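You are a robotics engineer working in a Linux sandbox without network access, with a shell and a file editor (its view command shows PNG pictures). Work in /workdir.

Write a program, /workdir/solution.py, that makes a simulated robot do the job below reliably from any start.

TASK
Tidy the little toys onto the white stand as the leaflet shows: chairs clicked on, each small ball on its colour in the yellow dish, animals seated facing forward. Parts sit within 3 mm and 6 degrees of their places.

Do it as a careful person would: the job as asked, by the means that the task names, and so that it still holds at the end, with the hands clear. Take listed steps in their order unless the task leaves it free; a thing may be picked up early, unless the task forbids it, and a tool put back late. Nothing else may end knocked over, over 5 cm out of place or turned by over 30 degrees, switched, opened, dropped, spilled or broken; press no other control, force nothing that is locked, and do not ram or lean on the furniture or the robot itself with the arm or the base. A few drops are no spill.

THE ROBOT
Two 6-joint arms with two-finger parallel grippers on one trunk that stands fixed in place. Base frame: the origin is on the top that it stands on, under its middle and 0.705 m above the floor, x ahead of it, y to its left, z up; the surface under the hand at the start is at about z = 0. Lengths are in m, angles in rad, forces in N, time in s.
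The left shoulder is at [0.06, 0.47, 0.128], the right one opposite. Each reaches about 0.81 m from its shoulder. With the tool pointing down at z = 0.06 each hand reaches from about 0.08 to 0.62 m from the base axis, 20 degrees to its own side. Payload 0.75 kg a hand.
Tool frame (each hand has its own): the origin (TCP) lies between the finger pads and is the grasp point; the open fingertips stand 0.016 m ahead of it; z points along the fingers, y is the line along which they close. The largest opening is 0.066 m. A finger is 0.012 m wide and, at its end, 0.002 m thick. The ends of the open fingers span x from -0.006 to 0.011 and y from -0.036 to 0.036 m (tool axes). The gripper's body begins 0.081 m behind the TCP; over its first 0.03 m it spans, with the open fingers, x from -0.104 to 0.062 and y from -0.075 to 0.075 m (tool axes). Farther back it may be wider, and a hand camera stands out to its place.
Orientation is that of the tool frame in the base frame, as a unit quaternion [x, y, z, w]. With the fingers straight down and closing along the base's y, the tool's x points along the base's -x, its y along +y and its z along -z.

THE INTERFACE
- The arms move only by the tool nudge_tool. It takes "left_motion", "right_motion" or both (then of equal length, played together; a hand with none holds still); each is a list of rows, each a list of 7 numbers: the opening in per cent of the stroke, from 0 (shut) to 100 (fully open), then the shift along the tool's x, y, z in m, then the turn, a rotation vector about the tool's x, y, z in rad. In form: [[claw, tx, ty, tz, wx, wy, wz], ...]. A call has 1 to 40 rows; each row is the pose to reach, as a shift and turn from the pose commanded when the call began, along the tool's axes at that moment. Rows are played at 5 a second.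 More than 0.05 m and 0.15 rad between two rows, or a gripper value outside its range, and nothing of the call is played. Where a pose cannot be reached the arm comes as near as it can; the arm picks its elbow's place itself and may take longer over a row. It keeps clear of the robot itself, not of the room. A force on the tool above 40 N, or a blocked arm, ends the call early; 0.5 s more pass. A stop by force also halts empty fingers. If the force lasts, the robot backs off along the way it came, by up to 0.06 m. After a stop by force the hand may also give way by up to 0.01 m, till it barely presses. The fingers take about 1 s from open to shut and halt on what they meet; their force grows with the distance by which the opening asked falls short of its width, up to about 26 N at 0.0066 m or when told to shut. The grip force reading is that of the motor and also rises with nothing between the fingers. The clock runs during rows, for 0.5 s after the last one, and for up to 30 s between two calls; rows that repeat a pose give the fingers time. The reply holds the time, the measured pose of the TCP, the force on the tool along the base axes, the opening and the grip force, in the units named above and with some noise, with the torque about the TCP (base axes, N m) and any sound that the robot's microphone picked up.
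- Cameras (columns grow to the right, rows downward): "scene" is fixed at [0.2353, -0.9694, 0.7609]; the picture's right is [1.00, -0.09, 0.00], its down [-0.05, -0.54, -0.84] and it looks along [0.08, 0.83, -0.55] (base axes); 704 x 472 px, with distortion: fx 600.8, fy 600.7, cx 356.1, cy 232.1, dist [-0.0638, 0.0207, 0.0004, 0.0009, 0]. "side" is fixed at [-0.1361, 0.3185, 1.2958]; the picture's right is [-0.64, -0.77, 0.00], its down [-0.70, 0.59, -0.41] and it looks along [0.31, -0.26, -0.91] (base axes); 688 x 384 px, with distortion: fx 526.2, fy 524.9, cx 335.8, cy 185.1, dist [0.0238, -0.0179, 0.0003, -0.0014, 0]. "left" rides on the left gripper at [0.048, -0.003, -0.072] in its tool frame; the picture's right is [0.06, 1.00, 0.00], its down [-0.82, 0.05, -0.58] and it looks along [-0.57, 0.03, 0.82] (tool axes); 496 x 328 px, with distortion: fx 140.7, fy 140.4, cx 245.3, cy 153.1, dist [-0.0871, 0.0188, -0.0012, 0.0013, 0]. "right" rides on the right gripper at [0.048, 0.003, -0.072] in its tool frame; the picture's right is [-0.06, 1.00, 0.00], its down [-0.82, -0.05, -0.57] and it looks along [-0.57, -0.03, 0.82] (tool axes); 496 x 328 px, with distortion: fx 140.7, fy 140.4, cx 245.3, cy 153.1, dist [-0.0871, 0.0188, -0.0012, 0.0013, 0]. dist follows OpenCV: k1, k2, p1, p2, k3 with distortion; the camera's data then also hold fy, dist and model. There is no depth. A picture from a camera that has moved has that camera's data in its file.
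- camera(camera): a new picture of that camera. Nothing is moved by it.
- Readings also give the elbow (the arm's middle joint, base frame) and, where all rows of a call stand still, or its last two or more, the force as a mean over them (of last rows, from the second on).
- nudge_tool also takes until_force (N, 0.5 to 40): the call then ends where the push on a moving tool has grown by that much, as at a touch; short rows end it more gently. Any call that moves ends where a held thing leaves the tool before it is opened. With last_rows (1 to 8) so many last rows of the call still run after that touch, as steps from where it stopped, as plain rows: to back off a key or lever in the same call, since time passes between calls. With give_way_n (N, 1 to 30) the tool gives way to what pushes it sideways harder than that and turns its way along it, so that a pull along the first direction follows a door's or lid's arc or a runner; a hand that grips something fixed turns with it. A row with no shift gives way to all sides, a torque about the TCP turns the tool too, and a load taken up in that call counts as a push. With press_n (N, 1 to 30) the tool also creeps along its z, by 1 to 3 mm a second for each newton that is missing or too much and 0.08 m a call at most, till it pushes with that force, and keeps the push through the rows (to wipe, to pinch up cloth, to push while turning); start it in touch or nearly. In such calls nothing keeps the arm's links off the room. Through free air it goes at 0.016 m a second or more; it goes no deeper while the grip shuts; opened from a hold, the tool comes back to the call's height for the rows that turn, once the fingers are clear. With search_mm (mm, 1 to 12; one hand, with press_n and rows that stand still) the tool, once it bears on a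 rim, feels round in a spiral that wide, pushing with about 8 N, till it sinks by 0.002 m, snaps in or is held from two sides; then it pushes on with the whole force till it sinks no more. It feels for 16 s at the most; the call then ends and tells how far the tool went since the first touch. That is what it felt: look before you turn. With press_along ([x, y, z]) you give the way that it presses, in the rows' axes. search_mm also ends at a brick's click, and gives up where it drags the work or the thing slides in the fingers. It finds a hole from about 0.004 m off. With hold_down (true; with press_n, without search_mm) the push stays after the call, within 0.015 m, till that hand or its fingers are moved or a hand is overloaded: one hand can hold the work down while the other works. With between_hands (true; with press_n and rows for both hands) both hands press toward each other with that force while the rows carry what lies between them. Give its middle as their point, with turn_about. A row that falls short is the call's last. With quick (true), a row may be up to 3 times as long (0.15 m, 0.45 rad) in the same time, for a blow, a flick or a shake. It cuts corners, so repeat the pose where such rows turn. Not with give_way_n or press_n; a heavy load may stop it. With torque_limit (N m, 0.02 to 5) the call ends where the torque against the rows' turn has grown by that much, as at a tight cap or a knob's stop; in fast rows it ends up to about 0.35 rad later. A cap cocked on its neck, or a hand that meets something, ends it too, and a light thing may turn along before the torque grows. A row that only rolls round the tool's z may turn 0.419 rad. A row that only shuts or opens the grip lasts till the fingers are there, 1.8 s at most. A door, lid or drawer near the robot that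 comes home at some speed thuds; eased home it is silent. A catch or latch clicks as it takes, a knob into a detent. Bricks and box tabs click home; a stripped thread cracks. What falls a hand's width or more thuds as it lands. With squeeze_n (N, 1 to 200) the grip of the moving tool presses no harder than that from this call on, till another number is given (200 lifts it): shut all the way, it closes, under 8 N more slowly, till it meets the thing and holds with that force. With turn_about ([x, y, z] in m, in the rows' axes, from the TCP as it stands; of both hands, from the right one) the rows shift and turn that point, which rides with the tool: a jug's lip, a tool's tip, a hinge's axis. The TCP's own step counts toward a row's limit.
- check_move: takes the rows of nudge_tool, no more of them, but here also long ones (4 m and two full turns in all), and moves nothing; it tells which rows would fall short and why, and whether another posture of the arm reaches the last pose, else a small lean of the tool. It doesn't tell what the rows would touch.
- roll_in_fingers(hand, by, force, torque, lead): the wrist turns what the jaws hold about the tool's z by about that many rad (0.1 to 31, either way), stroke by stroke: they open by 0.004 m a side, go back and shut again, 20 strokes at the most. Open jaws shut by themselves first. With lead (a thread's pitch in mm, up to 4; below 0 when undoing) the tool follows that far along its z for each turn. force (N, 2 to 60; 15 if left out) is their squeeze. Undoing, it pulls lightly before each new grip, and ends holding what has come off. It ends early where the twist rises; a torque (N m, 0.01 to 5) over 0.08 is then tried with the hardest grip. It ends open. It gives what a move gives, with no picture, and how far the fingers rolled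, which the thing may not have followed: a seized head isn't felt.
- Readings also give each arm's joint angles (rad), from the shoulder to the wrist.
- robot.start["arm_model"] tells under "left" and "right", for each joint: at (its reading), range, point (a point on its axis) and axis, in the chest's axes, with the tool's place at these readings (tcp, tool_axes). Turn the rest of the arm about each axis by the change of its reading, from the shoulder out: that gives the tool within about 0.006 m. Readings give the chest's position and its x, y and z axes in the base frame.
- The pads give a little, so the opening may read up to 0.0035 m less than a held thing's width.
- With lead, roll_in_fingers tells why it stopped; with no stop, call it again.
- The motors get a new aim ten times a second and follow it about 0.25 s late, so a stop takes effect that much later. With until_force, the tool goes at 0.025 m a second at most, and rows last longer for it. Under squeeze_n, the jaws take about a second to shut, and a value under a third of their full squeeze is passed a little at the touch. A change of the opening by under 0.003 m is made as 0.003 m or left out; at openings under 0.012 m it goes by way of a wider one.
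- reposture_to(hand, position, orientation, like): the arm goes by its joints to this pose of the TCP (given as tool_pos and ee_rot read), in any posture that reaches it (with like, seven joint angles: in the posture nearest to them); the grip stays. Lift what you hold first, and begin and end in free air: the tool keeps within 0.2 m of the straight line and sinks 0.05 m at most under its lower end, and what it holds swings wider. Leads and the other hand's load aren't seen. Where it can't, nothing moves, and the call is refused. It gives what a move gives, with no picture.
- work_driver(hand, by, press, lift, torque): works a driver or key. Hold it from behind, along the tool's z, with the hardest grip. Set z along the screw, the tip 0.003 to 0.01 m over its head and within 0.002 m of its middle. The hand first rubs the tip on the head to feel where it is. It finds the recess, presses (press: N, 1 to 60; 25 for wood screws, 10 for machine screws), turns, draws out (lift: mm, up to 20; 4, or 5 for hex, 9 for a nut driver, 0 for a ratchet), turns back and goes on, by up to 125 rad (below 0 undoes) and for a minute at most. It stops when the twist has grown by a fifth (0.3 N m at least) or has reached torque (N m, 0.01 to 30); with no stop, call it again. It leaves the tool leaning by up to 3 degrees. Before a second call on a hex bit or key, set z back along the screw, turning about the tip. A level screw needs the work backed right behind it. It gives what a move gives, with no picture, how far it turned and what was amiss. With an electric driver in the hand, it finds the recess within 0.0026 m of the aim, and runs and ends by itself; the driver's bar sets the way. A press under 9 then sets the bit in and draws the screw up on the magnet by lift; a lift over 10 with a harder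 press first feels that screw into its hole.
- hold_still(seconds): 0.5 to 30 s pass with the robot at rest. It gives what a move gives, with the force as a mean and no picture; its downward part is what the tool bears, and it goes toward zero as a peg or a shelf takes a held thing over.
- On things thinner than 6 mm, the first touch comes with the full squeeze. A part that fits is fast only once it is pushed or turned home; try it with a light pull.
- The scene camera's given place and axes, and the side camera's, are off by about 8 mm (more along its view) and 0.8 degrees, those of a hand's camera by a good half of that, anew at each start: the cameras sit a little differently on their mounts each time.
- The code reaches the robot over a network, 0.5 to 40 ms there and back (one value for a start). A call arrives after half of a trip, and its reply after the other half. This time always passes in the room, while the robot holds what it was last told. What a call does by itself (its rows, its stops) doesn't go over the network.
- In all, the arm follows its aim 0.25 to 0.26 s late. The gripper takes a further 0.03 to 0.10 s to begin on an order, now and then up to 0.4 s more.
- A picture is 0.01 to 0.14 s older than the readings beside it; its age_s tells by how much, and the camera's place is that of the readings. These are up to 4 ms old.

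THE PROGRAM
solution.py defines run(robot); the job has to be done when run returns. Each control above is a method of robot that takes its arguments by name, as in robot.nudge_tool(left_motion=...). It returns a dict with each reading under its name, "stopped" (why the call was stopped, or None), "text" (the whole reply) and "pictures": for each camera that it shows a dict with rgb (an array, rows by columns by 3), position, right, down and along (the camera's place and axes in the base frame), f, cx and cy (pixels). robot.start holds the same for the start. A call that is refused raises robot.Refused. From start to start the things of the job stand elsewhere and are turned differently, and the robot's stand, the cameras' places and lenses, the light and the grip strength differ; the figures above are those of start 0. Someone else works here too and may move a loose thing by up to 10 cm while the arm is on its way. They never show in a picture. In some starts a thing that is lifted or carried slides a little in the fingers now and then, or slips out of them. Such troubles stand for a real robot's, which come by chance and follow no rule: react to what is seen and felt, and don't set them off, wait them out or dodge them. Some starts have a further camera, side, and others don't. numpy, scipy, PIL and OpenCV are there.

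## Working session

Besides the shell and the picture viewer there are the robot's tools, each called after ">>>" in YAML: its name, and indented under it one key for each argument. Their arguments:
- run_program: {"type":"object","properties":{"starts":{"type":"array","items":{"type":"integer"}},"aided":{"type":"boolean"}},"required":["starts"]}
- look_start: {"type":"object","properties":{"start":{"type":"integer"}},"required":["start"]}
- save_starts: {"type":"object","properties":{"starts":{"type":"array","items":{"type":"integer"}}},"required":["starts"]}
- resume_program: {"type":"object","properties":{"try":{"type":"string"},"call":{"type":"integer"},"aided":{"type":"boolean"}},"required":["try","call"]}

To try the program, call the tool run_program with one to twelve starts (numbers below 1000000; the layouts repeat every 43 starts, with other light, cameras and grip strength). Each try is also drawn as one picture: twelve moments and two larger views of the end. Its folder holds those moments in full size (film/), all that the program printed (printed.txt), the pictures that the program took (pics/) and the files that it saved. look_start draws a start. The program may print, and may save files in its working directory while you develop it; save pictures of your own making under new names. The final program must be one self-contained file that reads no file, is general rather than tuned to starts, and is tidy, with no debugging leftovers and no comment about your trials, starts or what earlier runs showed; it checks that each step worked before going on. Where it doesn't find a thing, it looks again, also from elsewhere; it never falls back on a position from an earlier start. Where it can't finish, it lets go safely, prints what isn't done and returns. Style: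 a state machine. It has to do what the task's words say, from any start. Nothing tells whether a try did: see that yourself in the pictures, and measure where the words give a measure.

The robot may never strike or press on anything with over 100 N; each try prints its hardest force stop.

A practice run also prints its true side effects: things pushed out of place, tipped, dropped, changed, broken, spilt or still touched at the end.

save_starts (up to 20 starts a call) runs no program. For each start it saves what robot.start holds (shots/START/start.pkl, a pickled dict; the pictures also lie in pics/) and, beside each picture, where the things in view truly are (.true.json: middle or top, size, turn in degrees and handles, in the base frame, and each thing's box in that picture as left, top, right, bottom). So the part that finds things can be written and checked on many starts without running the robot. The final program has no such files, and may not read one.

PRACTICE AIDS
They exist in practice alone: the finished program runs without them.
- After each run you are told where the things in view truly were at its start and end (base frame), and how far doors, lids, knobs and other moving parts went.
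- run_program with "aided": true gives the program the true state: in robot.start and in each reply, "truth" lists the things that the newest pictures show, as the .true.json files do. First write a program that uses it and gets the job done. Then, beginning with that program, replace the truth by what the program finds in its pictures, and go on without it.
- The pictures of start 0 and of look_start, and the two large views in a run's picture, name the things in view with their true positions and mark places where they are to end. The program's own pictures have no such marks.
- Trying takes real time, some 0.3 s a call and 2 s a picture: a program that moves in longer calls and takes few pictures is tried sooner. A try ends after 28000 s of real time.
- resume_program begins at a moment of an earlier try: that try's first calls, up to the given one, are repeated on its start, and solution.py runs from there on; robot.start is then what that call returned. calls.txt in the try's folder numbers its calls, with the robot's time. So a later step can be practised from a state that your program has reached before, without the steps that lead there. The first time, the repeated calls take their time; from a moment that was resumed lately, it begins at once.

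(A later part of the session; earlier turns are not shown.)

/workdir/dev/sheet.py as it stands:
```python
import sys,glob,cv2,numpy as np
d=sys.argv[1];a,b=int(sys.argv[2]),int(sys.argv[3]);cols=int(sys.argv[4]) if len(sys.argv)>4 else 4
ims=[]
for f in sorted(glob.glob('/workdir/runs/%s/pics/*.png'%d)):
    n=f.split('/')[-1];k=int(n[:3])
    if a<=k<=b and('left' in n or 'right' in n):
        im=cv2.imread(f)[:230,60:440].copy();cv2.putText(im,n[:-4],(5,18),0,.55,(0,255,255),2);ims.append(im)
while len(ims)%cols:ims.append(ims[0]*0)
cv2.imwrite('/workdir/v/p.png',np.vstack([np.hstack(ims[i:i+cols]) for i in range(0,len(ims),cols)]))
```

>>> run_program:
  starts: [1074,1038]
  aided: true

```text
start 1074: the program ran to its end; ended at 615 s after 328 calls; force stops 0; side effects: none; picture: runs/033_start1074/film.png
truly, at the start (base frame, m): white toy stand middle [0.374, 0.057, 0.022], turned -115.0 degrees; little yellow dish middle [0.28, 0.375, 0.017], turned -65.0 degrees; small pink spiky ball middle [0.284, -0.126, 0.029], turned -31.0 degrees; small blue spiky ball middle [0.198, 0.075, 0.024], turned 3.0 degrees; small green spiky ball middle [0.352, -0.205, 0.029], turned 132.0 degrees; little brown bear middle [0.405, -0.203, 0.042], turned -75.0 degrees; little white rabbit middle [0.245, -0.21, 0.052], turned 150.0 degrees; little red chair middle [0.324, 0.245, 0.028], turned -78.0 degrees; little blue chair middle [0.159, 0.23, 0.023], turned -47.0 degrees; tray of little toys middle [0.35, -0.172, 0.007], turned -90.0 degrees; green stacking ring middle [0.365, -0.315, 0.009], turned -90.0 degrees; yellow stacking ring middle [0.5, -0.325, 0.061], turned -90.0 degrees; orange stacking ring middle [0.5, -0.325, 0.043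], turned -90.0 degrees; blue stacking ring middle [0.285, -0.37, 0.009], turned -90.0 degrees; red stacking ring middle [0.5, -0.325, 0.025], turned -90.0 degrees; ring stacker middle [0.5, -0.325, 0.072], turned -90.0 degrees
truly, at the end (base frame, m): white toy stand middle [0.375, 0.071, 0.022], turned -113.0 degrees; little yellow dish middle [0.34, 0.086, 0.039], turned -113.0 degrees; small pink spiky ball middle [0.335, 0.123, 0.056], turned 114.0 degrees; small blue spiky ball middle [0.311, 0.064, 0.056], turned -90.0 degrees; small green spiky ball middle [0.374, 0.072, 0.056], turned 152.0 degrees; little brown bear middle [0.406, -0.202, 0.042], turned -73.0 degrees; little white rabbit middle [0.244, -0.208, 0.052], turned 151.0 degrees; little red chair middle [0.453, 0.084, 0.05], turned -112.0 degrees; little blue chair middle [0.42, 0.007, 0.05], turned -113.0 degrees; blue stacking ring middle [0.285, -0.37, 0.009], turned -90.0 degrees; red cube block middle [0.33, -0.44, 0.016], turned -90.0 degrees; tray of little chairs middle [0.28, 0.325, 0.007], turned -90.0 degrees; blue cylinder block middle [0.308, -0.493, 0.019], turned -73.0 degrees; green stacking ring middle [0.365, -0.315, 0.009], turned -90.0 degrees; yellow triangle block middle [0.335, -0.543, 0.019], turned -56.0 degrees; shape sorter lid middle [0.463, -0.515, 0.089], turned to -0.0 degrees (shut 0.0, open 115.0)
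truly, parts that move: shape sorter lid turns from 0 (shut) to 115 (open) degrees: -0 at the start, -0 to -0 on the way, -0 at the end; left birch drawer slides from 0 (shut) to 304 (open) mm: 0 at the start, 0 to 0 on the way, 0 at the end; top grey drawer slides from 0 (shut) to 296 (open) mm: 0 at the start, 0 to 0 on the way, 0 at the end
Not in place: rabbit, bear

start 1038: the program ran to its end; ended at 483 s after 204 calls; force stops 0; side effects: none; picture: runs/033_start1038/film.png
truly, at the start (base frame, m): white toy stand middle [0.343, 0.033, 0.022], turned -172.0 degrees; little yellow dish middle [0.28, 0.375, 0.017], turned -65.0 degrees; small pink spiky ball middle [0.434, -0.135, 0.029], turned -92.0 degrees; small blue spiky ball middle [0.29, -0.202, 0.03], turned -90.0 degrees; small green spiky ball middle [0.35, -0.142, 0.03], turned -90.0 degrees; little brown bear middle [0.405, -0.203, 0.042], turned -75.0 degrees; little white rabbit middle [0.483, 0.074, 0.047], turned -89.0 degrees; little red chair middle [0.19, 0.138, 0.023], turned 90.0 degrees; little blue chair middle [0.236, 0.245, 0.028], turned -110.0 degrees; tray of little toys middle [0.35, -0.172, 0.007], turned -90.0 degrees; tray of little chairs middle [0.28, 0.325, 0.007], turned -90.0 degrees; green stacking ring middle [0.365, -0.315, 0.009], turned -90.0 degrees; yellow stacking ring middle [0.5, -0.325, 0.061], turned -90.0 degrees; teal fish ball middle [0.478, 0.384, 0.052], turned -90.0 degrees; orange stacking ring middle [0.5, -0.325, 0.043], turned -90.0 degrees; blue stacking ring middle [0.285, -0.37, 0.009], turned -90.0 degrees
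truly, at the end (base frame, m): white toy stand middle [0.343, 0.033, 0.022], turned -172.0 degrees; little yellow dish middle [0.338, 0.071, 0.039], turned -173.0 degrees; small pink spiky ball middle [0.367, 0.093, 0.056], turned 33.0 degrees; small blue spiky ball middle [0.304, 0.085, 0.056], turned 121.0 degrees; small green spiky ball middle [0.343, 0.034, 0.056], turned 169.0 degrees; little brown bear middle [0.406, -0.203, 0.042], turned -75.0 degrees; little white rabbit middle [0.483, 0.074, 0.047], turned -89.0 degrees; little red chair middle [0.394, -0.026, 0.05], turned -172.0 degrees; little blue chair middle [0.31, -0.038, 0.05], turned -172.0 degrees; blue stacking ring middle [0.285, -0.37, 0.009], turned -90.0 degrees; red cube block middle [0.33, -0.44, 0.016], turned -90.0 degrees; blue cylinder block middle [0.308, -0.493, 0.019], turned -73.0 degrees; tray of little chairs middle [0.28, 0.325, 0.007], turned -90.0 degrees; green stacking ring middle [0.365, -0.315, 0.009], turned -90.0 degrees; yellow triangle block middle [0.335, -0.543, 0.019], turned -56.0 degrees; shape sorter lid middle [0.463, -0.515, 0.089], turned to -0.0 degrees (shut 0.0, open 115.0)
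truly, parts that move: shape sorter lid turns from 0 (shut) to 115 (open) degrees: -0 at the start, -0 to -0 on the way, -0 at the end
Not in place: rabbit, bear
```

```bash
cd /workdir && grep -E "^[A-Z]|FEEL|HEARD|push|DISHYAW|fit dish|stand " runs/033_start1074/notes.txt | cut -c1-170 | grep -v "^PLAN\|^GRASP\|^CARRY\|^APPROACH" | head -120
```

```text
SURVEY   call 0 t 0
   fit dish sc 0.69 sup 0.85 n 671 (array([273.2, 374.8,   5.9]), 1) 
LOWER blue chair left call 59 t 192
ENGAGE blue chair left call 69 t 204
   push from [ 0.1 -0.   8.5 -0.1 -0.2  0.2] to [ 0.8 -1.1  5.8 -0.6 -0.1  0. ] f [-4.1  3.8  0.1]
   MOVED 71 white toy stand [0.374, 0.057, 0.022] [0.372, 0.061, 0.022] -115.0 0
   FEEL to [ 3.7  0.8  3.4 -1.2  1.1  0.1] ['the left tool went since the first touch: [0.0025, 0.002, -0.0068]']
   stand True [-1.8  3.4 -0.4 -0.   0.  -0.2]
PRESS blue chair left call 72 t 224
   MOVED 73 white toy stand [0.372, 0.061, 0.022] [0.375, 0.059, 0.022] -114.0 0
   push from [ 5.9 -2.6 13.1  6.4 13.4  0.2] to [ 7.9 -3.1  9.7 -2.  -1.2  0.7] f [-5.8 -0.1 17.4]
RETRY blue chair left call 73 t 226
   MOVED 74 white toy stand [0.375, 0.059, 0.022] [0.378, 0.063, 0.022] -111.0 0
LOWER blue chair left call 76 t 232
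   stand True [ 5.8  3.2 -0.4  0.  -0.3  3.1]
ENGAGE blue chair left call 97 t 257
   call 98 HEARD snap STOPPED None
   push from [ 0.4  0.5  2.6  0.6  0.1 -0.3] to [ 0.3  0.2 -5.1  0.6  0.1  0.3] f [ 0.7 -1.2  0.9]
PRESS blue chair left call 98 t 258
RELEASE blue chair left call 98 t 258
LOWER red chair left call 115 t 289
ENGAGE red chair left call 123 t 298
   call 124 HEARD snap STOPPED None
   push from [-0.1 -0.3  7.7 -0.4 -0.4  0.1] to [-0.3  0.4 -5.2  0.4  0.5  0.1] f [ 0.9 -0.6  1.2]
PRESS red chair left call 124 t 300
RELEASE red chair left call 124 t 300
   fit dish sc 0.67 sup 0.79 n 323 [ 1.2 -0.1 -0.1 -0.1  0.1  0.2] 
   fit dish sc 0.67 sup 0.79 n 331 [ 0.  -0.4 -0.1 -0.3 -0.  -0.1] 
   fit dish sc 0.67 sup 0.78 n 294 [ 1.2 -0.6  0.2 -0.3  0.1  0.2] 
   fit dish sc 0.65 sup 0.75 n 270 [ 0.  -0.8 -0.1 -0.3  0.   0.1] 
   DISHYAW call 141 dish -112.0 [0.341, 0.08, 0.068] stand -111.0 [0.378, 0.065, 0.022]
LOWER dish left call 141 t 334
   fit dish sc 0.64 sup 0.72 n 252 [ 0.1 -0.1 -0.   0.1  0.1 -0.2] EST [-0.7 -1.3 29.2 -1.2  0.4 -1. ] TRUE [-0.7 -1.9 26.6] yaw -1 tilt 1
   DISHYAW call 143 dish -111.0 [0.343, 0.078, 0.059] stand -111.0 [0.378, 0.065, 0.022]
   DISHYAW call 146 dish -112.0 [0.344, 0.08, 0.059] stand -111.0 [0.378, 0.065, 0.022]
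   DISHYAW call 147 dish -111.0 [0.342, 0.081, 0.059] stand -111.0 [0.378, 0.065, 0.022]
   fit dish sc 0.62 sup 0.70 n 246 [-0.   0.  -0.1  0.4  0.1 -0.1] EST [-0.6 -1.5 19.7 -0.8  0.4 -0.3] TRUE [-2.  -1.3 18.6] yaw 0 tilt 1
   fit dish sc 0.64 sup 0.73 n 253 [-0.   0.   0.1  0.1  0.  -0. ] EST [-0.5 -0.7 14.5 -0.9  0.9 -0.1] TRUE [-2.4 -0.4 13.6] yaw 0 tilt 1
   DISHYAW call 154 dish -112.0 [0.342, 0.08, 0.053] stand -111.0 [0.378, 0.065, 0.022]
   fit dish sc 0.65 sup 0.73 n 254 [ 0.  -0.   0.   0.1  0.1  0. ] EST [ 0.6 -1.1 14.1 -0.4  0.7 -0.3] TRUE [-2.  -1.3 14.6] yaw -1 tilt 0
ENGAGE dish left call 162 t 359
   DISHYAW call 163 dish -112.0 [0.343, 0.081, 0.044] stand -111.0 [0.378, 0.067, 0.022]
   push from [-0.7  0.   5.6  1.  -0.4  0. ] to [-0.6 -0.1 -4.8  0.6  0.3 -0.4] f [-0.9 -4.7 -2.2]
PRESS dish left call 163 t 360
   push from [-0.6 -0.1  8.5  0.6  0.3 -0.4] to [-0.4 -0.6  2.8  0.5  0.1  0. ] f [ 1.6 -8.  13.4]
RELEASE dish left call 164 t 362
   DISHYAW call 166 dish -112.0 [0.342, 0.082, 0.039] stand -112.0 [0.378, 0.067, 0.022]
   DISHYAW call 167 dish -109.0 [0.342, 0.083, 0.039] stand -112.0 [0.378, 0.068, 0.022]
   fit dish sc 0.69 sup 0.81 n 316  EST [-1.2 -1.8 -1.  -0.4  0.5  3.2] TRUE [-0.4 -1.  -0.4] yaw 3 tilt 0
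   fit dish sc 0.69 sup 0.81 n 329  EST [-0.4 -0.4 -0.4 -0.3  0.1  3.3] TRUE [-0.4 -1.  -0.4] yaw 3 tilt 0
   fit dish sc 0.79 sup 0.88 n 369 [ 0.4  1.   0.2 -0.   0.2  0.2] 
   fit dish sc 0.75 sup 0.83 n 328 [-0.  -0.1 -0.  -0.  -0.1  0.2] 
   fit dish sc 0.70 sup 0.77 n 267 [ 0.6 -0.2 -0.1  0.3 -0.4 -0. ] 
   MOVED 179 white toy stand [0.378, 0.068, 0.022] [0.376, 0.07, 0.022] -112.0 0
   DISHYAW call 179 dish -109.0 [0.341, 0.085, 0.068] stand -112.0 [0.376, 0.07, 0.022]
   fit dish sc 0.76 sup 0.83 n 287 [ 0.1  0.1  0.3 -0.2  0.4 -0.4] 
   DISHYAW call 181 dish -112.0 [0.341, 0.083, 0.07] stand -112.0 [0.376, 0.07, 0.022]
LOWER dish left call 181 t 392
   fit dish sc 0.74 sup 0.81 n 284 [ 0. -0. -0.  0. -0. -0.] EST [-0.6 -1.3 31.3 -0.9  0.6  0.1] TRUE [ 1.1  0.7 29.6] yaw 0 tilt 1
   stand True [-0.4  0.7 -1.4  0.1  0.  -0. ]
   fit dish sc 0.74 sup 0.81 n 277 [-0.1  0.2 -0.   0.9  0.5 -0.1] EST [ 0.2  0.2 17.  -1.3  0.9 -0. ] TRUE [ 1.6  2.  13.6] yaw 0 tilt 1
   stand True [ 0.2  1.9  0.3  0.1  0.1 -0.7]
   DISHYAW call 189 dish -113.0 [0.341, 0.085, 0.048] stand -112.0 [0.376, 0.07, 0.022]
   DISHYAW call 190 dish -113.0 [0.341, 0.085, 0.049] stand -113.0 [0.376, 0.07, 0.022]
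   fit dish sc 0.71 sup 0.78 n 258 [ 0.  -0.  -0.1  0.1 -0.3 -0. ] EST [-0.6 -1.  10.8 -0.4  0.3 -0.2] TRUE [-0.1 -0.1  8.6] yaw 0 tilt 1
   DISHYAW call 194 dish -113.0 [0.341, 0.086, 0.05] stand -113.0 [0.376, 0.071, 0.022]
   DISHYAW call 195 dish -113.0 [0.341, 0.086, 0.052] stand -113.0 [0.375, 0.071, 0.022]
   fit dish sc 0.72 sup 0.79 n 270 [ 0.   0.   0.  -0.1  0.2  0. ] EST [-0.8 -0.9 13.5 -0.7  0.2  0.1] TRUE [-0.5  0.8 11.6] yaw 0 tilt 1
ENGAGE dish left call 202 t 418
   push from [-0.6  0.1  4.7  0.1  0.9  0. ] to [-0.7 -0.  -0.9  0.2 -0.   0.3] f [-3.   3.7 -0.8]
PRESS dish left call 203 t 420
   push from [-0.7 -0.  12.4  0.2 -0.   0.3] to [-0.3  0.1  4.1  0.5  0.2  0.4] f [-0.9 -1.2 14.6]
RELEASE dish left call 204 t 422
   fit dish sc 0.79 sup 0.87 n 352  EST [-0.4 -0.7 -0.1 -0.1  0.1  0.7] TRUE [-0.5  0.8 -0.4] yaw 0 tilt 0
   fit dish sc 0.79 sup 0.88 n 360  EST [-0.1  0.1 -0.3  0.1 -0.2  0.3] TRUE [-0.5  0.8 -0.4] yaw 0 tilt 0
LOWER blue ball left call 221 t 452
RELEASE blue ball left call 247 t 482
LOWER pink ball left call 265 t 516
RELEASE pink ball left call 278 t 531
LOWER green ball left call 297 t 573
   stand True [-1.4  0.4  0.2 -0.2  0.1  0. ]
RELEASE green ball left call 323 t 604
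FINISH green ball left call 327 t 609
FINAL blue chair tries 1 True TRUE [-0.7  0.4 -0.4] yaw 0 tilt 0
FINAL red chair tries 1 True TRUE [-0.4  0.7 -0.4] yaw 1 tilt 0
FINAL dish tries 2 True TRUE [-0.1 -0.1 -0.4] yaw 0 tilt 0
FINAL blue ball tries 1 True TRUE [-0.6  0.3  0.2]
FINAL pink ball tries 1 True TRUE [-0.2 -0.6  0.2]
FINAL green ball tries 1 True TRUE [-0.5 -0.3  0.2]
FINAL rabbit tries 0 False TRUE [266.  -73.8 -44.4] yaw -96 tilt 0
FINAL bear tries 0 False TRUE [281.2  73.  -44.4] yaw 40 tilt 0
EVENTS ['feel:blue chair', 'retry:blue chair']
END real 706 s, cpu 65 s, clock 615, 427 MB (-1, -1) (-1, -1)
```

```bash
cd /workdir && awk '/^LOWER dish/{f=1} f' runs/033_start1038/notes.txt | grep -E "^[A-Z]|FEEL|HEARD|push|DISHYAW|fit dish|stand " | cut -c1-170 | grep -v "^PLAN\|^GRASP\|^CARRY\|^APPROACH" | head -50; cat src/d_vision.py
```

```text
LOWER dish left call 114 t 312
   fit dish sc 0.77 sup 0.84 n 300 [ 0.1 -0.  -0.   0.2 -0.   0.1] EST [-0.  -1.1 37.8 -0.5 -0.1  0.3] TRUE [-0.3 -0.3 35.6] yaw 0 tilt 0
   fit dish sc 0.77 sup 0.84 n 300 [ 0.  -0.  -0.   0.1 -0.   0. ] EST [-0.3  0.  20.3 -0.1 -0.   0. ] TRUE [-0.2  0.7 18.6] yaw 0 tilt 0
ENGAGE dish left call 119 t 317
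   DISHYAW call 120 dish -173.0 [0.337, 0.071, 0.047] stand -172.0 [0.343, 0.033, 0.022]
   push from [-0.3 -0.   7.9  0.3  0.4  0.2] to [-0.6  1.2 -0.9  0.2  0.1 -0.2] f [-3.2  4.1 -3.6]
PRESS dish left call 120 t 319
   push from [-0.6  1.2 12.4  0.2  0.1 -0.2] to [ 0.1  0.3  4.3  0.2 -0.1 -0.2] f [0.  0.5 2.8]
RELEASE dish left call 121 t 322
   fit dish sc 0.77 sup 0.86 n 359  EST [-0.  -0.8  0.1 -0.  -0.3 -0.4] TRUE [-0.3 -0.3 -0.4] yaw -1 tilt 0
   fit dish sc 0.78 sup 0.87 n 360  EST [-0.1 -0.1  0.2  0.2 -0.2 -0.5] TRUE [-0.3 -0.3 -0.4] yaw -1 tilt 0
LOWER blue ball left call 137 t 363
RELEASE blue ball left call 151 t 379
LOWER pink ball right call 166 t 417
RELEASE pink ball right call 176 t 428
LOWER green ball right call 192 t 463
RELEASE green ball right call 199 t 470
FINISH green ball right call 203 t 476
FINAL blue chair tries 1 True TRUE [ 0.6 -0.3 -0.4] yaw 0 tilt 0
FINAL red chair tries 1 True TRUE [-0.3 -0.5 -0.4] yaw 0 tilt 0
FINAL dish tries 1 True TRUE [-0.3 -0.3 -0.4] yaw -1 tilt 0
FINAL blue ball tries 1 True TRUE [-0.7 -0.4  0.2]
FINAL pink ball tries 1 True TRUE [-0.1  0.4  0.2]
FINAL green ball tries 1 True TRUE [-0.1  0.   0.2]
FINAL rabbit tries 0 False TRUE [-186.3  -83.4  -49.4] yaw 83 tilt 0
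FINAL bear tries 0 False TRUE [ 12.5 180.2 -44.4] yaw 97 tilt 0
EVENTS []
END real 488 s, cpu 52 s, clock 483, 422 MB (-1, -1) (-1, -1)


# ---------------------------------------------------------------- pictures

FAR = 9.0


def chromaticity(rgb):
    total = rgb.sum(-1) + 3.0
    return (rgb[..., 0] - rgb[..., 1]) / total, ((rgb[..., 0] + rgb[..., 1]) / 2 - rgb[..., 2]) / total, total / 3


def colour_fit(name, a, b, blur=0.0):
    """Density of a colour at the chromaticity (a, b)."""
    a0, b0, a1, b1, width = COLOURS[name]
    length = np.hypot(a1 - a0, b1 - b0)
    along = np.clip(((a - a0) * (a1 - a0) + (b - b0) * (b1 - b0)) / length ** 2, 0, 1)
    variance = width ** 2 + blur ** 2
    miss = ((a - a0 - along * (a1 - a0)) ** 2 + (b - b0 - along * (b1 - b0)) ** 2) / variance
    return (1 + miss / 8) ** -5 / (6.3 * variance + 2.5 * np.sqrt(variance) * length)


def white_balanced(rgb):
    """The picture with the gains that bring its whites and its wood to their known colours."""
    sample = cv2.resize(rgb, (62, 41), interpolation=cv2.INTER_AREA).reshape(-1, 3)
    sample = sample[sample.sum(1) > np.percentile(sample.sum(1), 45)]
    red, blue = [grid.ravel() for grid in np.meshgrid(np.linspace(-0.2, 0.14, 18), np.linspace(-0.16, 0.3, 24))]
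    gains = np.exp(np.c_[red, 0 * red, blue]).astype(np.float32)
    a, b, _ = chromaticity(sample[None] * gains[:, None])
    score = np.log(colour_fit("white", a, b + 0.01) + colour_fit("wood", a, b) + 5).mean(1)
    return rgb * gains[np.argmax(score - 2 * red ** 2 - 2 * (blue - 0.05) ** 2)]


class View:
    """A picture with its lens, the camera's pose and the chance of each colour at each pixel."""

    def __init__(self, picture):
        rgb = white_balanced(picture["rgb"].astype(np.float32))
        self.size = np.array(rgb.shape[1::-1])
        self.focal = np.array([picture["f"], picture.get("fy", picture["f"])])
        self.centre = np.array([picture["cx"], picture["cy"]])
        self.dist = np.array(picture.get("dist", np.zeros(5)), float)
        axes = Rotation.from_matrix(np.c_[picture["right"], picture["down"], picture["along"]]).as_matrix()
        self.frame = pose(picture["position"], axes)
        self.riders = []  # what rides with the camera: shapes and their poses in its frame
        a, b, level = chromaticity(cv2.GaussianBlur(rgb, (0, 0), 0.6))
        bright = np.percentile(level, 97)
        self.ycc = cv2.cvtColor(rgb / bright, cv2.COLOR_RGB2YCrCb) * np.float32([1, 2.2, 2.2])
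        chance = np.stack([colour_fit(name, a, b, 0.7 / level) for name in COLOURS], -1)
        dark = 1 / (1 + np.exp(np.clip((level / bright - 0.27) / 0.04, -30, 30)))
        black = chance[..., :2].sum(-1) * dark
        chance[..., :2] *= 1 - dark[..., None]
        chance = np.dstack([chance, black, np.full_like(black, 0.3)])
        self.chance = (chance / chance.sum(-1, keepdims=True)).astype(np.float32)

    def reduced(self, scale):
        """The same view with fewer pixels, if the scale is under one."""
        if scale > 0.95:
            return self
        view = copy.copy(self)
        view.ycc, view.chance = [cv2.resize(cv2.GaussianBlur(layers, (0, 0), 0.5 * np.sqrt(scale ** -2 - 1)), None,
                                            fx=scale, fy=scale) for layers in (self.ycc, self.chance)]
        view.size = np.array(view.ycc.shape[1::-1])
        view.focal, view.centre = self.focal * scale, (self.centre + 0.5) * scale - 0.5
        return view

    def _distort(self, xy):
        k1, k2, p1, p2, k3 = self.dist
        x, y = xy[..., 0], xy[..., 1]
        r2 = x * x + y * y
        gain = 1 + r2 * (k1 + r2 * (k2 + r2 * k3))
        return np.stack([x * gain + 2 * p1 * x * y + p2 * (r2 + 2 * x * x),
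                         y * gain + p1 * (r2 + 2 * y * y) + 2 * p2 * x * y], -1)

    def project(self, points):
        local = (points - self.frame[:3, 3]) @ self.frame[:3, :3]
        limit = 1.3 * self.size.max() / self.focal[0] / 2
        xy = np.clip(local[..., :2] / np.maximum(local[..., 2:], 1e-4), -limit, limit)
        return self._distort(xy) * self.focal + self.centre

    def rays(self, pixels):
        seen = (np.asarray(pixels, float) - self.centre) / self.focal
        xy = seen.copy()
        for _ in range(8):
            xy += 0.9 * (seen - self._distort(xy))
        return unit(np.c_[xy, np.ones(len(xy))]) @ self.frame[:3, :3].T

    def inside(self, pixels, margin=3):
        return ((pixels > margin) & (pixels < self.size - 1 - margin)).all(-1)

    def trace(self, pixels, things):
        """Depth, face, colour and number of the thing (shape and pose) that each pixel shows."""
        rays, count = self.rays(pixels), len(pixels)
        depth, face = np.full(count, np.inf), np.full(count, -1)
        colour, owner = np.full(count, ANY), np.full(count, -1)
        for index, (shape, frame) in enumerate([*things, *[(shape, self.frame @ at) for shape, at in self.riders]]):
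            far, part = shape.cast(apply(inverse(frame), self.frame[:3, 3]), rays @ frame[:3, :3])
            hit = far < depth
            depth[hit], face[hit], owner[hit] = far[hit], part[hit], index
            colour[hit] = shape.colours[part[hit] // FACES]
        return depth, face, colour, owner

    def depths(self, things, veiled=BLACK):
        """A coarse picture of the distance to the things, a little widened; zero on the hand and the veiled colour."""
        columns, rows = np.meshgrid(*[np.arange(1, size, 3) for size in self.size])
        depth, _, colour, _ = self.trace(np.c_[columns.ravel(), rows.ravel()], things)
        depth = np.where(np.isin(colour, (BLACK, veiled)), 0, np.minimum(depth, FAR)).reshape(rows.shape)
        depth[rows > 0.65 * self.size[1]] = 0
        return cv2.resize(cv2.erode(depth, np.ones((3, 3))), tuple(self.size), interpolation=cv2.INTER_NEAREST)

    def nearest(self, pixels):
        """Rows and columns of the nearest pixels."""
        return tuple(np.moveaxis(np.clip(np.rint(pixels), 0, self.size - 1).astype(int), -1, 0)[::-1])

    def chance_of(self, colours, pixels):
        """Chance of the given colours at the nearest pixels; zero for 'any'."""
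        return self.chance[(*self.nearest(pixels), colours)] * (colours != ANY)

    def shows(self, point):
        """Whether the point is in the picture and not behind the hand."""
        pixel = self.project(point[None])
        return bool(self.inside(pixel, 6)[0] and pixel[0, 1] < 0.6 * self.size[1] and self.trace(pixel, [])[3][0] < 0)


class Outline:
    """The visible edges of a shape in a view, with the colours to be expected on both sides."""

    def __init__(self, view, shape, frame, others=()):
        self.view = view
        eye = view.frame[:3, 3]
        bevelled, self.tangents, self.weight, self.points = shape.contour(apply(inverse(frame), eye))
        self.index = np.arange(len(self.points))
        pixels, normals = self.place(frame)
        steps = np.minimum(norm(np.diff(pixels, axis=0, prepend=pixels[:1]), axis=1), 1.5)
        keep = (np.diff(np.cumsum(steps) // 1.5, prepend=0) > 0) & view.inside(pixels)
        pixels, normals = pixels[keep], normals[keep]
        self._keep(keep)
        probes = pixels + np.array([-1.8, -0.5, 0.5, 1.8])[:, None, None] * normals
        depth, face, colour, owner = [column.reshape(4, -1) for column in
                                      view.trace(probes.reshape(-1, 2), [(shape, frame), *others])]
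        distance = norm(apply(frame, self.points) - eye, axis=1)
        slack = 0.7 * MM + 1.2 * distance / view.focal[0]
        with np.errstate(invalid="ignore"):
            step = (face[1] != face[2]) | (owner[1] != owner[2]) | (abs(depth[1] - depth[2]) > 2 * slack)
        own = ((owner[1:3] == 0) & (abs(depth[1:3] - distance) < 6 * slack)).any(0)
        covered = ((owner > 0) & (depth < distance - 2 * slack)).any(0)
        visible = step & own & ~covered & (depth[1:3].max(0) > distance - slack)
        self.colours = colour[1:3]
        self.weight = self.weight * np.where((colour[0] == colour[1]) & (colour[2] == colour[3]), 1, 0.4)
        self.colours = self.colours[:, visible]
        self._keep(visible)
        self.points = bevelled[self.index]

    def _keep(self, keep):
        self.points, self.tangents = self.points[keep], self.tangents[keep]
        self.weight, self.index = self.weight[keep], self.index[keep]

    def place(self, frame):
        pixels = self.view.project(apply(frame, self.points))
        along = unit(self.view.project(apply(frame, self.points + 1e-4 * self.tangents)) - pixels)
        return pixels, along[:, ::-1] * [1, -1]

    def measure(self, frame, reach):
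        """Looks along each normal for the edge: its pixel, the normal and the trust in it."""
        view, (pixels, normals) = self.view, self.place(frame)
        steps = np.arange(-reach - 3, reach + 3.1, 0.5)
        track = pixels[:, None] + steps[:, None] * normals[:, None]
        aside = 0.8 * normals[:, None, ::-1] * [1, -1]
        profile = sum(cv2.remap(view.ycc, (track + k * aside).astype(np.float32), None, cv2.INTER_CUBIC,
                                borderMode=cv2.BORDER_REPLICATE) for k in (-1, 0, 1)) / 3
        first, second = [view.chance_of(colour[:, None], track) for colour in self.colours]
        side = first - second
        side = side[:, :-2] + side[:, 1:-1] + side[:, 2:]
        drop = (side[:, 1:-9] - side[:, 9:-1]) / 3
        slope = profile[:, 2:] - profile[:, :-2]
        jump = unit(profile[:, 2:-2][:, 6:] - profile[:, 2:-2][:, :-6])[:, 1:-1]
        before, here, after = [(slope[:, k:k + jump.shape[1]] * jump).sum(-1) for k in (4, 5, 6)]
        steps = steps[6:-6]
        contrast = here / (profile[:, 6:-6, 0] + 0.15)
        known = (drop > 0.3) & (self.colours[0] != self.colours[1])[:, None]
        plain = (abs(steps) <= 1.5) & (reach <= 2.5) & (drop > -0.3) & (contrast > 0.035)
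        score = np.sqrt(np.maximum(contrast, 0)) * np.exp(-(steps / reach) ** 2 / 1.5)
        score *= ((here >= before) & (here > after)) * np.where(known, 0.5 + drop, 0.2 * plain)
        rows, best = np.arange(len(pixels)), score.argmax(1)
        before, here, after = before[rows, best], here[rows, best], after[rows, best]
        shift = steps[best] + np.clip(0.25 * (before - after) / (before - 2 * here + after - 1e-9), -0.3, 0.3)
        trust = (score[rows, best] > 0) * np.where(known[rows, best], 1, 0.35)
        return pixels + shift[:, None] * normals, normals, trust * np.minimum(1, contrast[rows, best] / 0.12)


class Fit:
    """A shape's pose fitted to its edges in one or more views, and how well it agrees with them."""

    def __init__(self, views, shape, start, prior, others=(), reaches=(6, 4, 2.5, 2, 2), expected=None):
        self.frame, self.information = start, np.zeros((6, 6))
        self.count = self.support = 0.0
        expected = start if expected is None else expected
        for reach in reaches:
            outlines = [Outline(view, shape, self.frame, others) for view in views]
            outlines = [outline for outline in outlines if len(outline.points) > 3]
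            if not outlines:
                self.count = self.support = 0.0
                return
            marks = [outline.measure(self.frame, reach) for outline in outlines]
            weight = np.concatenate([outline.weight * mark[2] for outline, mark in zip(outlines, marks)])
            for scale in (reach / 2, reach / 3, reach / 4, reach / 4):
                rows = [self._rows(outline, *mark[:2]) for outline, mark in zip(outlines, marks)]
                miss, slopes = [np.concatenate(column) for column in zip(*rows)]
                robust = weight / (1 + (miss / scale) ** 2 / 2) ** 2
                self.information = (slopes.T * robust) @ slopes / max(1.0, scale) ** 2
                pull = slopes.T @ (robust * miss) / max(1.0, scale) ** 2 - prior @ offset(self.frame, expected)
                self.frame = moved(self.frame, np.linalg.solve(self.information + prior, pull))
        clear = np.concatenate([outline.weight * (outline.colours[0] != outline.colours[1]) for outline in outlines])
        self.count = robust.sum()
        self.support = (clear * (weight > 0) / (1 + (miss / 0.7) ** 4)).sum() / (clear.sum() + 3)

    def _rows(self, outline, marks, normals):
        points = apply(self.frame, outline.points)
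        pixels = outline.view.project(points)
        slope = np.stack([((outline.view.project(points + 1e-5 * axis) - pixels) * normals).sum(1) / 1e-5
                          for axis in np.eye(3)], 1)
        return ((marks - pixels) * normals).sum(1), np.c_[slope, np.cross(points - self.frame[:3, 3], slope)]
```

```bash
cd /workdir && cat src/d_zsearch.py | head -90; cat src/a_geometry.py | sed -n 1,108p
```

```text
# ---------------------------------------------------------------- finding things

SHOULDER = (0.06, 0.47)


class Grid:
    """Cells over the table top, with those that the robot stands on and those that it can work at."""

    def __init__(self, pitch):
        self.pitch, self.corner = pitch, np.array([-0.12, -0.64])
        self.shape = (int(0.84 / pitch), int(1.28 / pitch))
        self.xy = np.stack(np.indices(self.shape), -1) * pitch + self.corner
        ahead, aside = self.xy[..., 0], abs(self.xy[..., 1])
        from_shoulder = np.hypot(ahead - SHOULDER[0], aside - SHOULDER[1])
        self.robot = (np.hypot(ahead, aside) < 45 * MM) | (from_shoulder < 75 * MM)
        self.workable = (from_shoulder > 0.11) & (from_shoulder < 0.74) & (ahead > 0) & (aside < 0.58) & ~self.robot

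    def points(self, height):
        return np.dstack([self.xy, np.full(self.shape, height)]).reshape(-1, 3)

    def cells(self, points):
        index = np.clip(np.rint((points[..., :2] - self.corner) / self.pitch), 0, np.subtract(self.shape, 1))
        return tuple(np.moveaxis(index.astype(int), -1, 0))

    def disc(self, radius):
        return cv2.getStructuringElement(cv2.MORPH_ELLIPSE, (2 * round(radius / self.pitch) + 1,) * 2)


COARSE, FINE = Grid(5 * MM), Grid(2.5 * MM)
ANY_HEIGHT = np.arange(18, 100, 12) * MM


def patches_of(thing, views, others, count, heights):
    """Where, at one of the heights, the views agree on a patch of the thing's colour and size; the likeliest first."""
    points, seen, hits = np.array([COARSE.points(height) for height in heights]), 0, 0
    for view in views:
        pixels, far = view.project(points), norm(points - view.frame[:3, 3], axis=-1)
        in_front = view.depths(others, thing.colour)[view.nearest(pixels)]
        open_to_sight = view.inside(pixels) * (in_front > far - thing.width)
        weight = open_to_sight * (1 - view.chance_of(BLACK, pixels)) / far ** 2
        seen, hits = seen + weight, hits + weight * view.chance_of(thing.colour, pixels)
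    inner, outer = COARSE.disc(thing.width), COARSE.disc(2 * thing.width)
    shares = [cv2.morphologyEx(share, cv2.MORPH_CLOSE, COARSE.disc(thing.width / 3))
              for share in (hits / (seen + 10)).reshape(-1, *COARSE.shape)]
    scores = np.array([cv2.filter2D(share, -1, inner / inner.sum()) - 0.6 * cv2.filter2D(share, -1, outer / outer.sum())
                       for share in shares])
    score = scores.max(0) * COARSE.workable
    peaks = np.flatnonzero((score == cv2.dilate(score, inner)) & (score > 0.12))
    peaks = peaks[np.argsort(-score.ravel()[peaks])][:count]
    return points[scores.argmax(0).ravel()[peaks], peaks]


class Surroundings:
    """The pixels around a place in several views, to tell how well a thing's colours agree with them."""

    def __init__(self, thing, views, centre, radius, others):
        self.thing, self.samples = thing, []
        across = np.stack(np.meshgrid(*[np.linspace(-radius, radius, 44)] * 2), -1)
        telling = np.setdiff1d(thing.shape.colours, [COLOUR["wood"], BLACK, ANY])
        for view in views:
            sight = unit(centre - view.frame[:3, 3])
            first = unit(np.cross(sight, view.frame[:3, 1]))
            pixels = view.project(centre + across @ [first, np.cross(sight, first)])
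            taken = (norm(across, axis=-1) <= radius) & view.inside(pixels) & (pixels[..., 1] < 0.65 * view.size[1])
            pixels = pixels[taken]
            depth, _, colour, _ = view.trace(pixels, others)
            chance = view.chance[view.nearest(pixels)]
            stray = (chance[:, telling] * (colour[:, None] != telling)).sum(1) * (colour != BLACK)
            self.samples.append((view.frame[:3, 3], view.rays(pixels), taken, depth, chance @ KIN, stray))

    def agreement(self, frame):
        """Overlap of the expected and the seen colours, on the thing and just around it, from 0 to 1."""
        shape, common, total = self.thing.shape, 0.0, 10.0
        for eye, rays, taken, other_depth, chance, stray in self.samples:
            depth, face = shape.cast(apply(inverse(frame), eye), rays @ frame[:3, :3])
            own, colour = depth < other_depth, shape.colours[face // FACES]
            expected = chance[np.arange(len(rays)), colour]
            common += np.where(colour >= BLACK, 1 - chance[:, self.thing.colour] / 2, expected)[own].sum()
            cover = np.zeros(taken.shape, np.uint8)
            cover[taken] = own
            total += own.sum() + stray[cv2.dilate(cover, COARSE.disc(10 * MM))[taken] > own].sum()
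        return common / total


def best_fit(thing, views, others, start, prior, reaches=(6, 4, 2.5, 2), faith=0.0):
    """The thing fitted near the start, at its likeliest turn about its own axis; faith favours the start's turn."""
    centre, fits = apply(start, thing.patch), []
    around = Surroundings(thing, views, centre, thing.reach + 5 * MM, others)
"""Tidies the toys onto the stand: chairs, dish, balls and animals, in the leaflet's order.

Solid models of the toys are fitted to the pictures of the hand cameras. The stand serves to calibrate both arms.
Each part is watched as it is gripped, measured again in the fingers, lined up with its seat in one picture that
shows both, and checked once it is let go. The state machine is the class Job, at the end.
"""
import contextlib
import copy

import cv2
import numpy as np
from scipy.optimize import least_squares
from scipy.spatial import ConvexHull
from scipy.spatial.transform import Rotation

MM = 1e-3
DEG = np.pi / 180
AHEAD, UP = np.eye(3)[[0, 2]]
norm = np.linalg.norm


# ---------------------------------------------------------------- geometry
# Poses are 4 x 4 matrices, and steps are a shift and a rotation vector. Both may come in stacks.

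def turn(vector):
    """Rotation matrix of a rotation vector."""
    vector = np.array(vector, float)
    return Rotation.from_rotvec(vector.reshape(-1, 3)).as_matrix().reshape(vector.shape + (3,))


def turn_of(matrix):
    """Rotation vector of a rotation matrix or pose."""
    return Rotation.from_matrix(matrix[..., :3, :3].reshape(-1, 3, 3)).as_rotvec().reshape(matrix.shape[:-2] + (3,))


def about(axis, angles):
    """Rotation matrices about the x (0), y (1) or z (2) axis."""
    angles = np.asarray(angles, float)
    result = np.zeros(angles.shape + (3, 3))
    first, second = (axis + 1) % 3, (axis + 2) % 3
    result[..., axis, axis] = 1
    result[..., first, first] = result[..., second, second] = np.cos(angles)
    result[..., second, first], result[..., first, second] = np.sin(angles), -np.sin(angles)
    return result


def pose(position=(0, 0, 0), rotation=None, yaw=0.0):
    rotation = about(2, yaw) if rotation is None else rotation
    result = np.zeros(np.broadcast_shapes(np.shape(position)[:-1], rotation.shape[:-2]) + (4, 4))
    result[..., :3, :3], result[..., :3, 3], result[..., 3, 3] = rotation, position, 1
    return result


def inverse(frame):
    back = np.swapaxes(frame[..., :3, :3], -1, -2)
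    return pose(-(back @ frame[..., :3, 3:])[..., 0], back)


def apply(frame, points):
    shift = frame[..., :3, 3] if np.ndim(points) == 1 else frame[..., None, :3, 3]
    return np.asarray(points) @ np.swapaxes(frame[..., :3, :3], -1, -2) + shift


def moved(frame, step):
    """The frame shifted by step[:3] and turned about its own origin by step[3:]."""
    return pose(frame[..., :3, 3] + step[..., :3], turn(step[..., 3:]) @ frame[..., :3, :3])


def shifted(frame, shift):
    return pose(frame[..., :3, 3] + shift, frame[..., :3, :3])


def offset(frame, reference):
    """The step that moves the reference onto the frame."""
    twist = turn_of(frame[..., :3, :3] @ np.swapaxes(reference[..., :3, :3], -1, -2))
    return np.concatenate([(frame - reference)[..., :3, 3], twist], -1)


def is_near(frame, reference, shift, angle):
    """Whether two poses agree within the shift (mm) and the angle (degrees)."""
    step = offset(frame, reference)
    return norm(step[:3]) < shift * MM and norm(step[3:]) < angle * DEG


def yaw_of(frame):
    return np.arctan2(frame[1, 0] - frame[0, 1], frame[0, 0] + frame[1, 1])


def tilt_of(frame):
    return np.arccos(np.clip(frame[..., 2, 2], -1, 1))


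def wrap(angle):
    return (angle + np.pi) % (2 * np.pi) - np.pi


def unit(vectors):
    return vectors / (norm(vectors, axis=-1, keepdims=True) + 1e-12)


def deviations(shift, height, tilt, yaw):
    """A step's standard deviations, from mm and degrees."""
    return np.array([shift * MM, shift * MM, height * MM, tilt * DEG, tilt * DEG, yaw * DEG])


def spread(shift, height, tilt, yaw):
    """Information matrix of a pose from its standard deviations (mm and degrees)."""
    return np.diag(deviations(shift, height, tilt, yaw) ** -2.0)
```

```bash
cd /workdir && python dev/sheet.py 032_start1074 100 150 5; ls runs/032_start1074; ls runs | awk -F_ '{print $1}' | sort | uniq -c | tr '\n' ' '; echo; ls runs/*/log.pkl | wc -l; cat dev/e14.py; df -h /workdir | tail -1
```

```text
calls.txt
film
film.png
log.pkl
notes.txt
pics
printed.txt
solution.py
      1 004       1 005       2 006       2 007       2 008       2 009       2 010       1 011       2 012       1 013       2 014       1 015       1 016       1 017       3 018      12 019      12 020       1 021       1 022      12 023      10 024      10 025      12 026      12 027      12 028      10 029       6 030      12 031       2 032       2 033 
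97
"""Animal errors against a stand pose refined from all the rounded truths."""
import re,glob,sys,pickle,numpy as np
from scipy.optimize import least_squares
np.set_printoptions(precision=1,suppress=True,linewidth=200)
V=lambda s:np.array(s.split(),float)
rows=[]
for d in sorted(sum([glob.glob('/workdir/runs/%s_*'%a) for a in sys.argv[1:]],[])):
    t=open(d+'/notes.txt').read();D=pickle.load(open(d+'/log.pkl','rb'));T={}
    for n,k,r in D['log']:
        for x in r.get('truth',[]):T[x['name']]=x
    c=lambda n:np.array(T[n]['centre'][:2])*1e3
    def R(a):return np.array([[np.cos(a),-np.sin(a)],[np.sin(a),np.cos(a)]])
    P={'white toy stand':(0,0),'little red chair':(-42,66),'little blue chair':(42,66),'little yellow dish':(0,-38)}
    y0=np.radians(T['white toy stand']['yaw'])
    f=lambda u:np.r_[np.concatenate([(u[:2]+R(u[2])@p-c(n))/(0.29 if 'stand' in n else 0.35) for n,p in P.items()]),np.degrees(u[2]-y0)/0.29]
    u=least_squares(f,np.r_[c('white toy stand'),y0]).x
    for nm,full,x in(('rabbit','little white rabbit',42),('bear','little brown bear',-42)):
        e=R(u[2]).T@(c(full)-u[:2])-(x,62.25)
        m=re.findall(r'fit %s sc (\S+) .*EST \[([^\]]*)\]'%nm,t)
        i=t.rfind('RELEASE '+nm);pre=re.findall(r'settle \w+ \d+ \[([^\]]*)\]',t[:i])[-1]
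        rel=re.findall(r'fit %s sc (\S+) .*EST \[([^\]]*)\]'%nm,t[i:].split('\nPLAN')[0].split('\nREVIEW')[0])[-1]
        lean=re.findall(r'grip lean (\d+) head (\S+)',t[:i])[-1];side=t[i:].split()[2]
        rev=V(m[-1][1]);rl=V(rel[1]);p=R(u[2]).T@V(pre)[:2]
        print('%-12s %-6s %-5s %-14s pre %-12s rel %-12s rev %-12s true %-12s |%.1f|'%(d.split('/')[-1],nm,side,lean,p,rl[:2],rev[:2],e,np.hypot(*e)))
        rows.append([nm=='bear',*p,*rl[:2],*rev[:2],*e])
r=np.array(rows);rms=lambda x:np.sqrt((x**2).sum(1).mean()).round(2)
np.set_printoptions(precision=2)
for b in(0,1):
    q=r[r[:,0]==b][:,1:];print('bear' if b else 'rabbit',len(q),'mean',q.mean(0),'true',rms(q[:,6:]),'true-pre',rms(q[:,6:]-q[:,:2]),'true-rel',rms(q[:,6:]-q[:,2:4]),'true-rev',rms(q[:,6:]-q[:,4:6]),'rel-pre',rms(q[:,2:4]-q[:,:2]),'rel-rev',rms(q[:,2:4]-q[:,4:6]))
/dev/vda        252G  9.9G   72G  13% /
```

View /workdir/v/p.png

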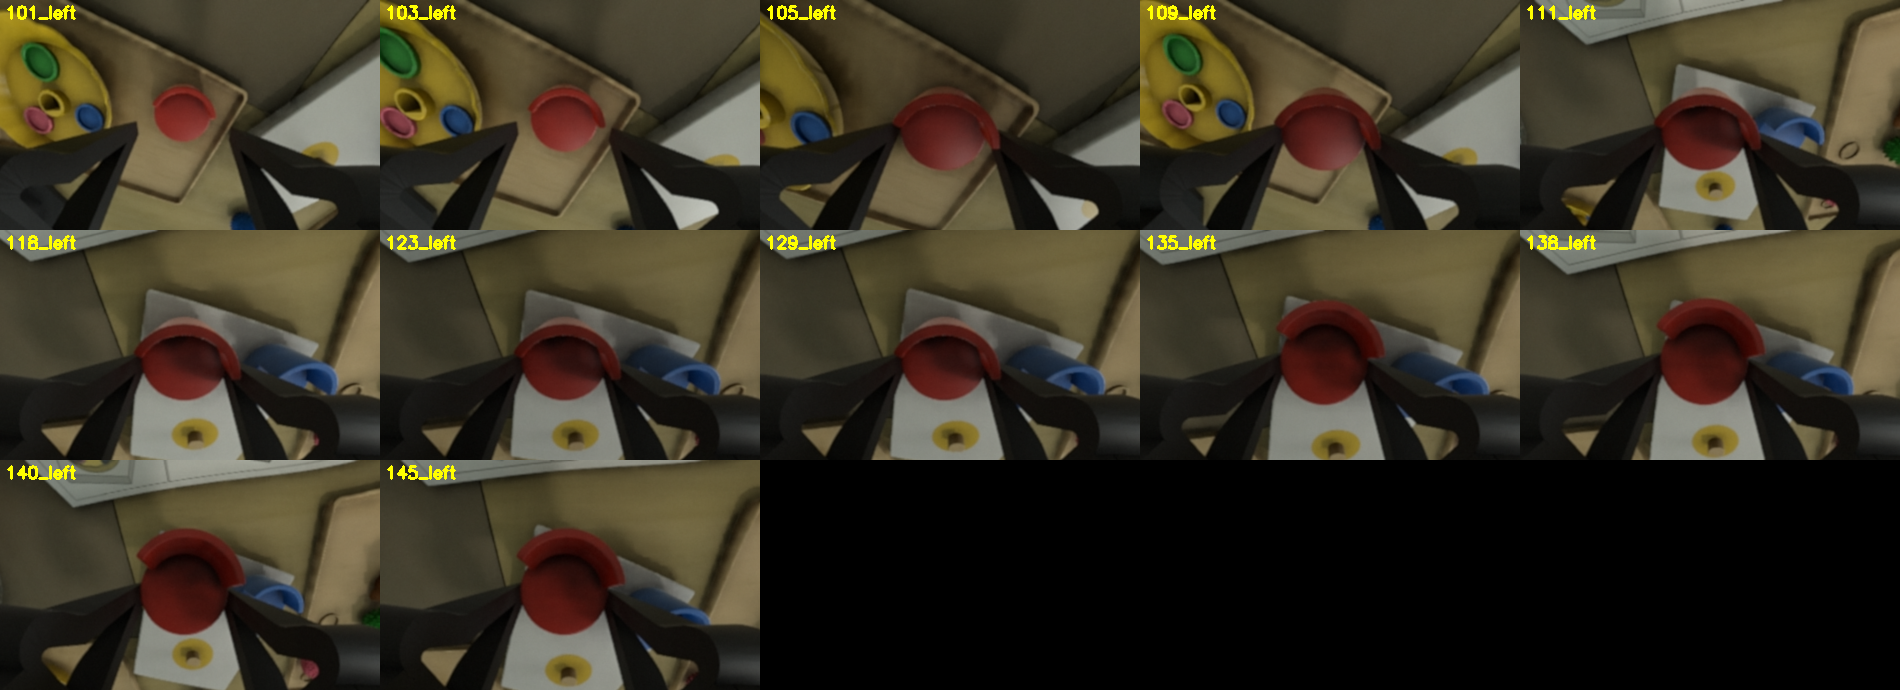

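```bash
cd /workdir && sed -n 86,160p src/d_zsearch.py; ls dev; ls runs/*/log.pkl | awk -F/ '{print $2}' | tr '\n' ' '
```

```text
def best_fit(thing, views, others, start, prior, reaches=(6, 4, 2.5, 2), faith=0.0):
    """The thing fitted near the start, at its likeliest turn about its own axis; faith favours the start's turn."""
    centre, fits = apply(start, thing.patch), []
    around = Surroundings(thing, views, centre, thing.reach + 5 * MM, others)
    views = [view.reduced(norm(view.frame[:3, 3] - centre) / view.focal[0] / thing.grain) for view in views]

    def add(frame, reaches):
        fit = Fit(views, thing.shape, frame, prior + thing.steady, others, reaches)
        fit.score = around.agreement(fit.frame) * fit.support
        turned = norm(offset(fit.frame, start)[3:])
        fit.merit = fit.score * fit.count ** 0.4 * (1 + faith / (1 + (turned / (6 * DEG)) ** 2))
        fits.append(fit)
        return max(fits, key=lambda fit: fit.merit)

    if faith:
        add(start, (2.5, 2, 2))
    best = add(start, reaches)
    for _ in range(3):
        starts = best.frame @ pose(thing.patch, yaw=thing.yaws) @ pose(-thing.patch)
        for frame in starts[np.argsort([-around.agreement(frame) for frame in starts])[:3]]:
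            if not any(is_near(frame, fit.frame, np.inf, 5) for fit in fits):
                best = add(frame, reaches)
    return best


def nearest_views(views, place):
    return sorted([view for view in views if view.shows(place)], key=lambda view: norm(view.frame[:3, 3] - place))[:4]


def upright_fits(thing, views, others, prior, reaches=(6, 4, 2.5, 2)):
    """Fits of the thing, standing on the table, wherever the views show a patch like it."""
    return [best_fit(thing, near, others, pose(place - thing.patch), prior, reaches)
            for place in patches_of(thing, views, others, 10, [thing.resting + thing.patch[2]])
            if (near := nearest_views(views, place))]


def tumbled_fit(thing, views, others, place):
    """The thing fitted around the place, whichever way up it lies: the likeliest poses climb by random steps."""
    around, chance = Surroundings(thing, views, place, thing.reach + 12 * MM, others), np.random.default_rng(0)
    corners, origin = thing.shape.points - thing.patch, pose(-thing.patch)
    stride = deviations(5, 5, *[14 * (thing.turns > 1)] * 2)

    def scored(frames):
        frames[:, 2, 3] += np.maximum(-apply(frames, corners)[..., 2].min(1), 0)
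        return np.array([around.agreement(frame @ origin) for frame in frames])

    frames = pose(place, yaw=thing.yaws)
    if thing.turns > 1:
        turns = Rotation.from_quat(chance.normal(size=(900, 4))).as_matrix()
        frames = np.vstack([frames, pose(place + chance.normal(size=(900, 3)) * 8 * MM, turns)])
    scores = scored(frames)
    for count, size in ((40, 1.0), (24, 0.7), (14, 0.5), (10, 0.3)):
        best = []
        for index in np.argsort(-scores):
            if len(best) < count and not any(is_near(frames[index], frames[other], 10, 30) for other in best):
                best.append(index)
        frames, scores = frames[best], scores[best]
        for _ in range(20):
            nudged = moved(frames, chance.normal(size=(len(frames), 6)) * size * stride)
            gains = scored(nudged) - scores
            frames[gains > 0], scores = nudged[gains > 0], scores + np.maximum(gains, 0)
    return max([best_fit(thing, views, others, frame @ origin, spread(8, 8, 15, 15)) for frame in frames],
               key=lambda fit: fit.merit)


def tumbled_fits(thing, views, others, count):
    """Fits of the thing, lying anyhow and on anything, wherever the views show a patch like it."""
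    return [tumbled_fit(thing, near, others, place) for place in patches_of(thing, views, others, count, ANY_HEIGHT)
            if (near := nearest_views(views, place))]


def likeliest(fits, least=0.0):
    """The fit with the best score, or None if none exceeds the least one."""
    return max([fit for fit in fits if fit.score >= least], key=lambda fit: fit.score, default=None)
__pycache__
animal.pkl
ba.py
base.py
base2.py
bear.pkl
body.py
calib.py
cases.py
cls.py
data.py
e1.py
e10.py
e11.py
e12.py
e13.py
e14.py
e15.py
e2.py
e3.py
e4.py
e5.py
e6.py
e7.py
e8.py
e9.py
end027.txt
end028.txt
end029.txt
end031.txt
f1.py
f2.py
f3.py
ground.pkl
judge.py
kin.py
lib.py
mem.py
models.py
off.py
plans.py
plans2.py
plans3.py
plot.py
rabbit.pkl
rec.py
refind.py
rep.py
replay.py
sec.sh
sheet.py
show.py
sol020.py
standobs.pkl
sub.py
trav.py
trav2.py
trav3.py
trav4.py
upto.py
wrap.py
005_start0 006_start3 006_start8 007_start0 007_start8 008_start11 008_start3 009_start11 009_start3 010_start11 010_start3 011_start11 012_start32 012_start8 013_start0 014_start0 014_start25 018_start0 018_start1 018_start2 019_start1 019_start11 019_start15 019_start2 019_start23 019_start27 019_start3 019_start30 019_start39 019_start4 019_start5 019_start7 020_start10 020_start12 020_start13 020_start14 020_start16 020_start17 020_start25 020_start37 020_start5 020_start6 020_start8 020_start9 023_start18 023_start19 023_start20 023_start21 023_start22 023_start24 023_start26 023_start28 023_start29 023_start31 023_start32 023_start6 024_start0 024_start33 024_start34 024_start35 024_start36 024_start38 024_start40 024_start41 024_start42 024_start54 025_start0 025_start13 025_start3 025_start35 025_start38 025_start41 025_start42 025_start5 025_start9 026_start46 026_start50 026_start52 026_start55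 026_start58 026_start60 026_start63 026_start65 026_start66 026_start69 026_start73 026_start80 030_start1010 030_start1021 030_start1023 030_start1024 030_start1031 030_start6 032_start1038 032_start1074 033_start1038 033_start1074 
```

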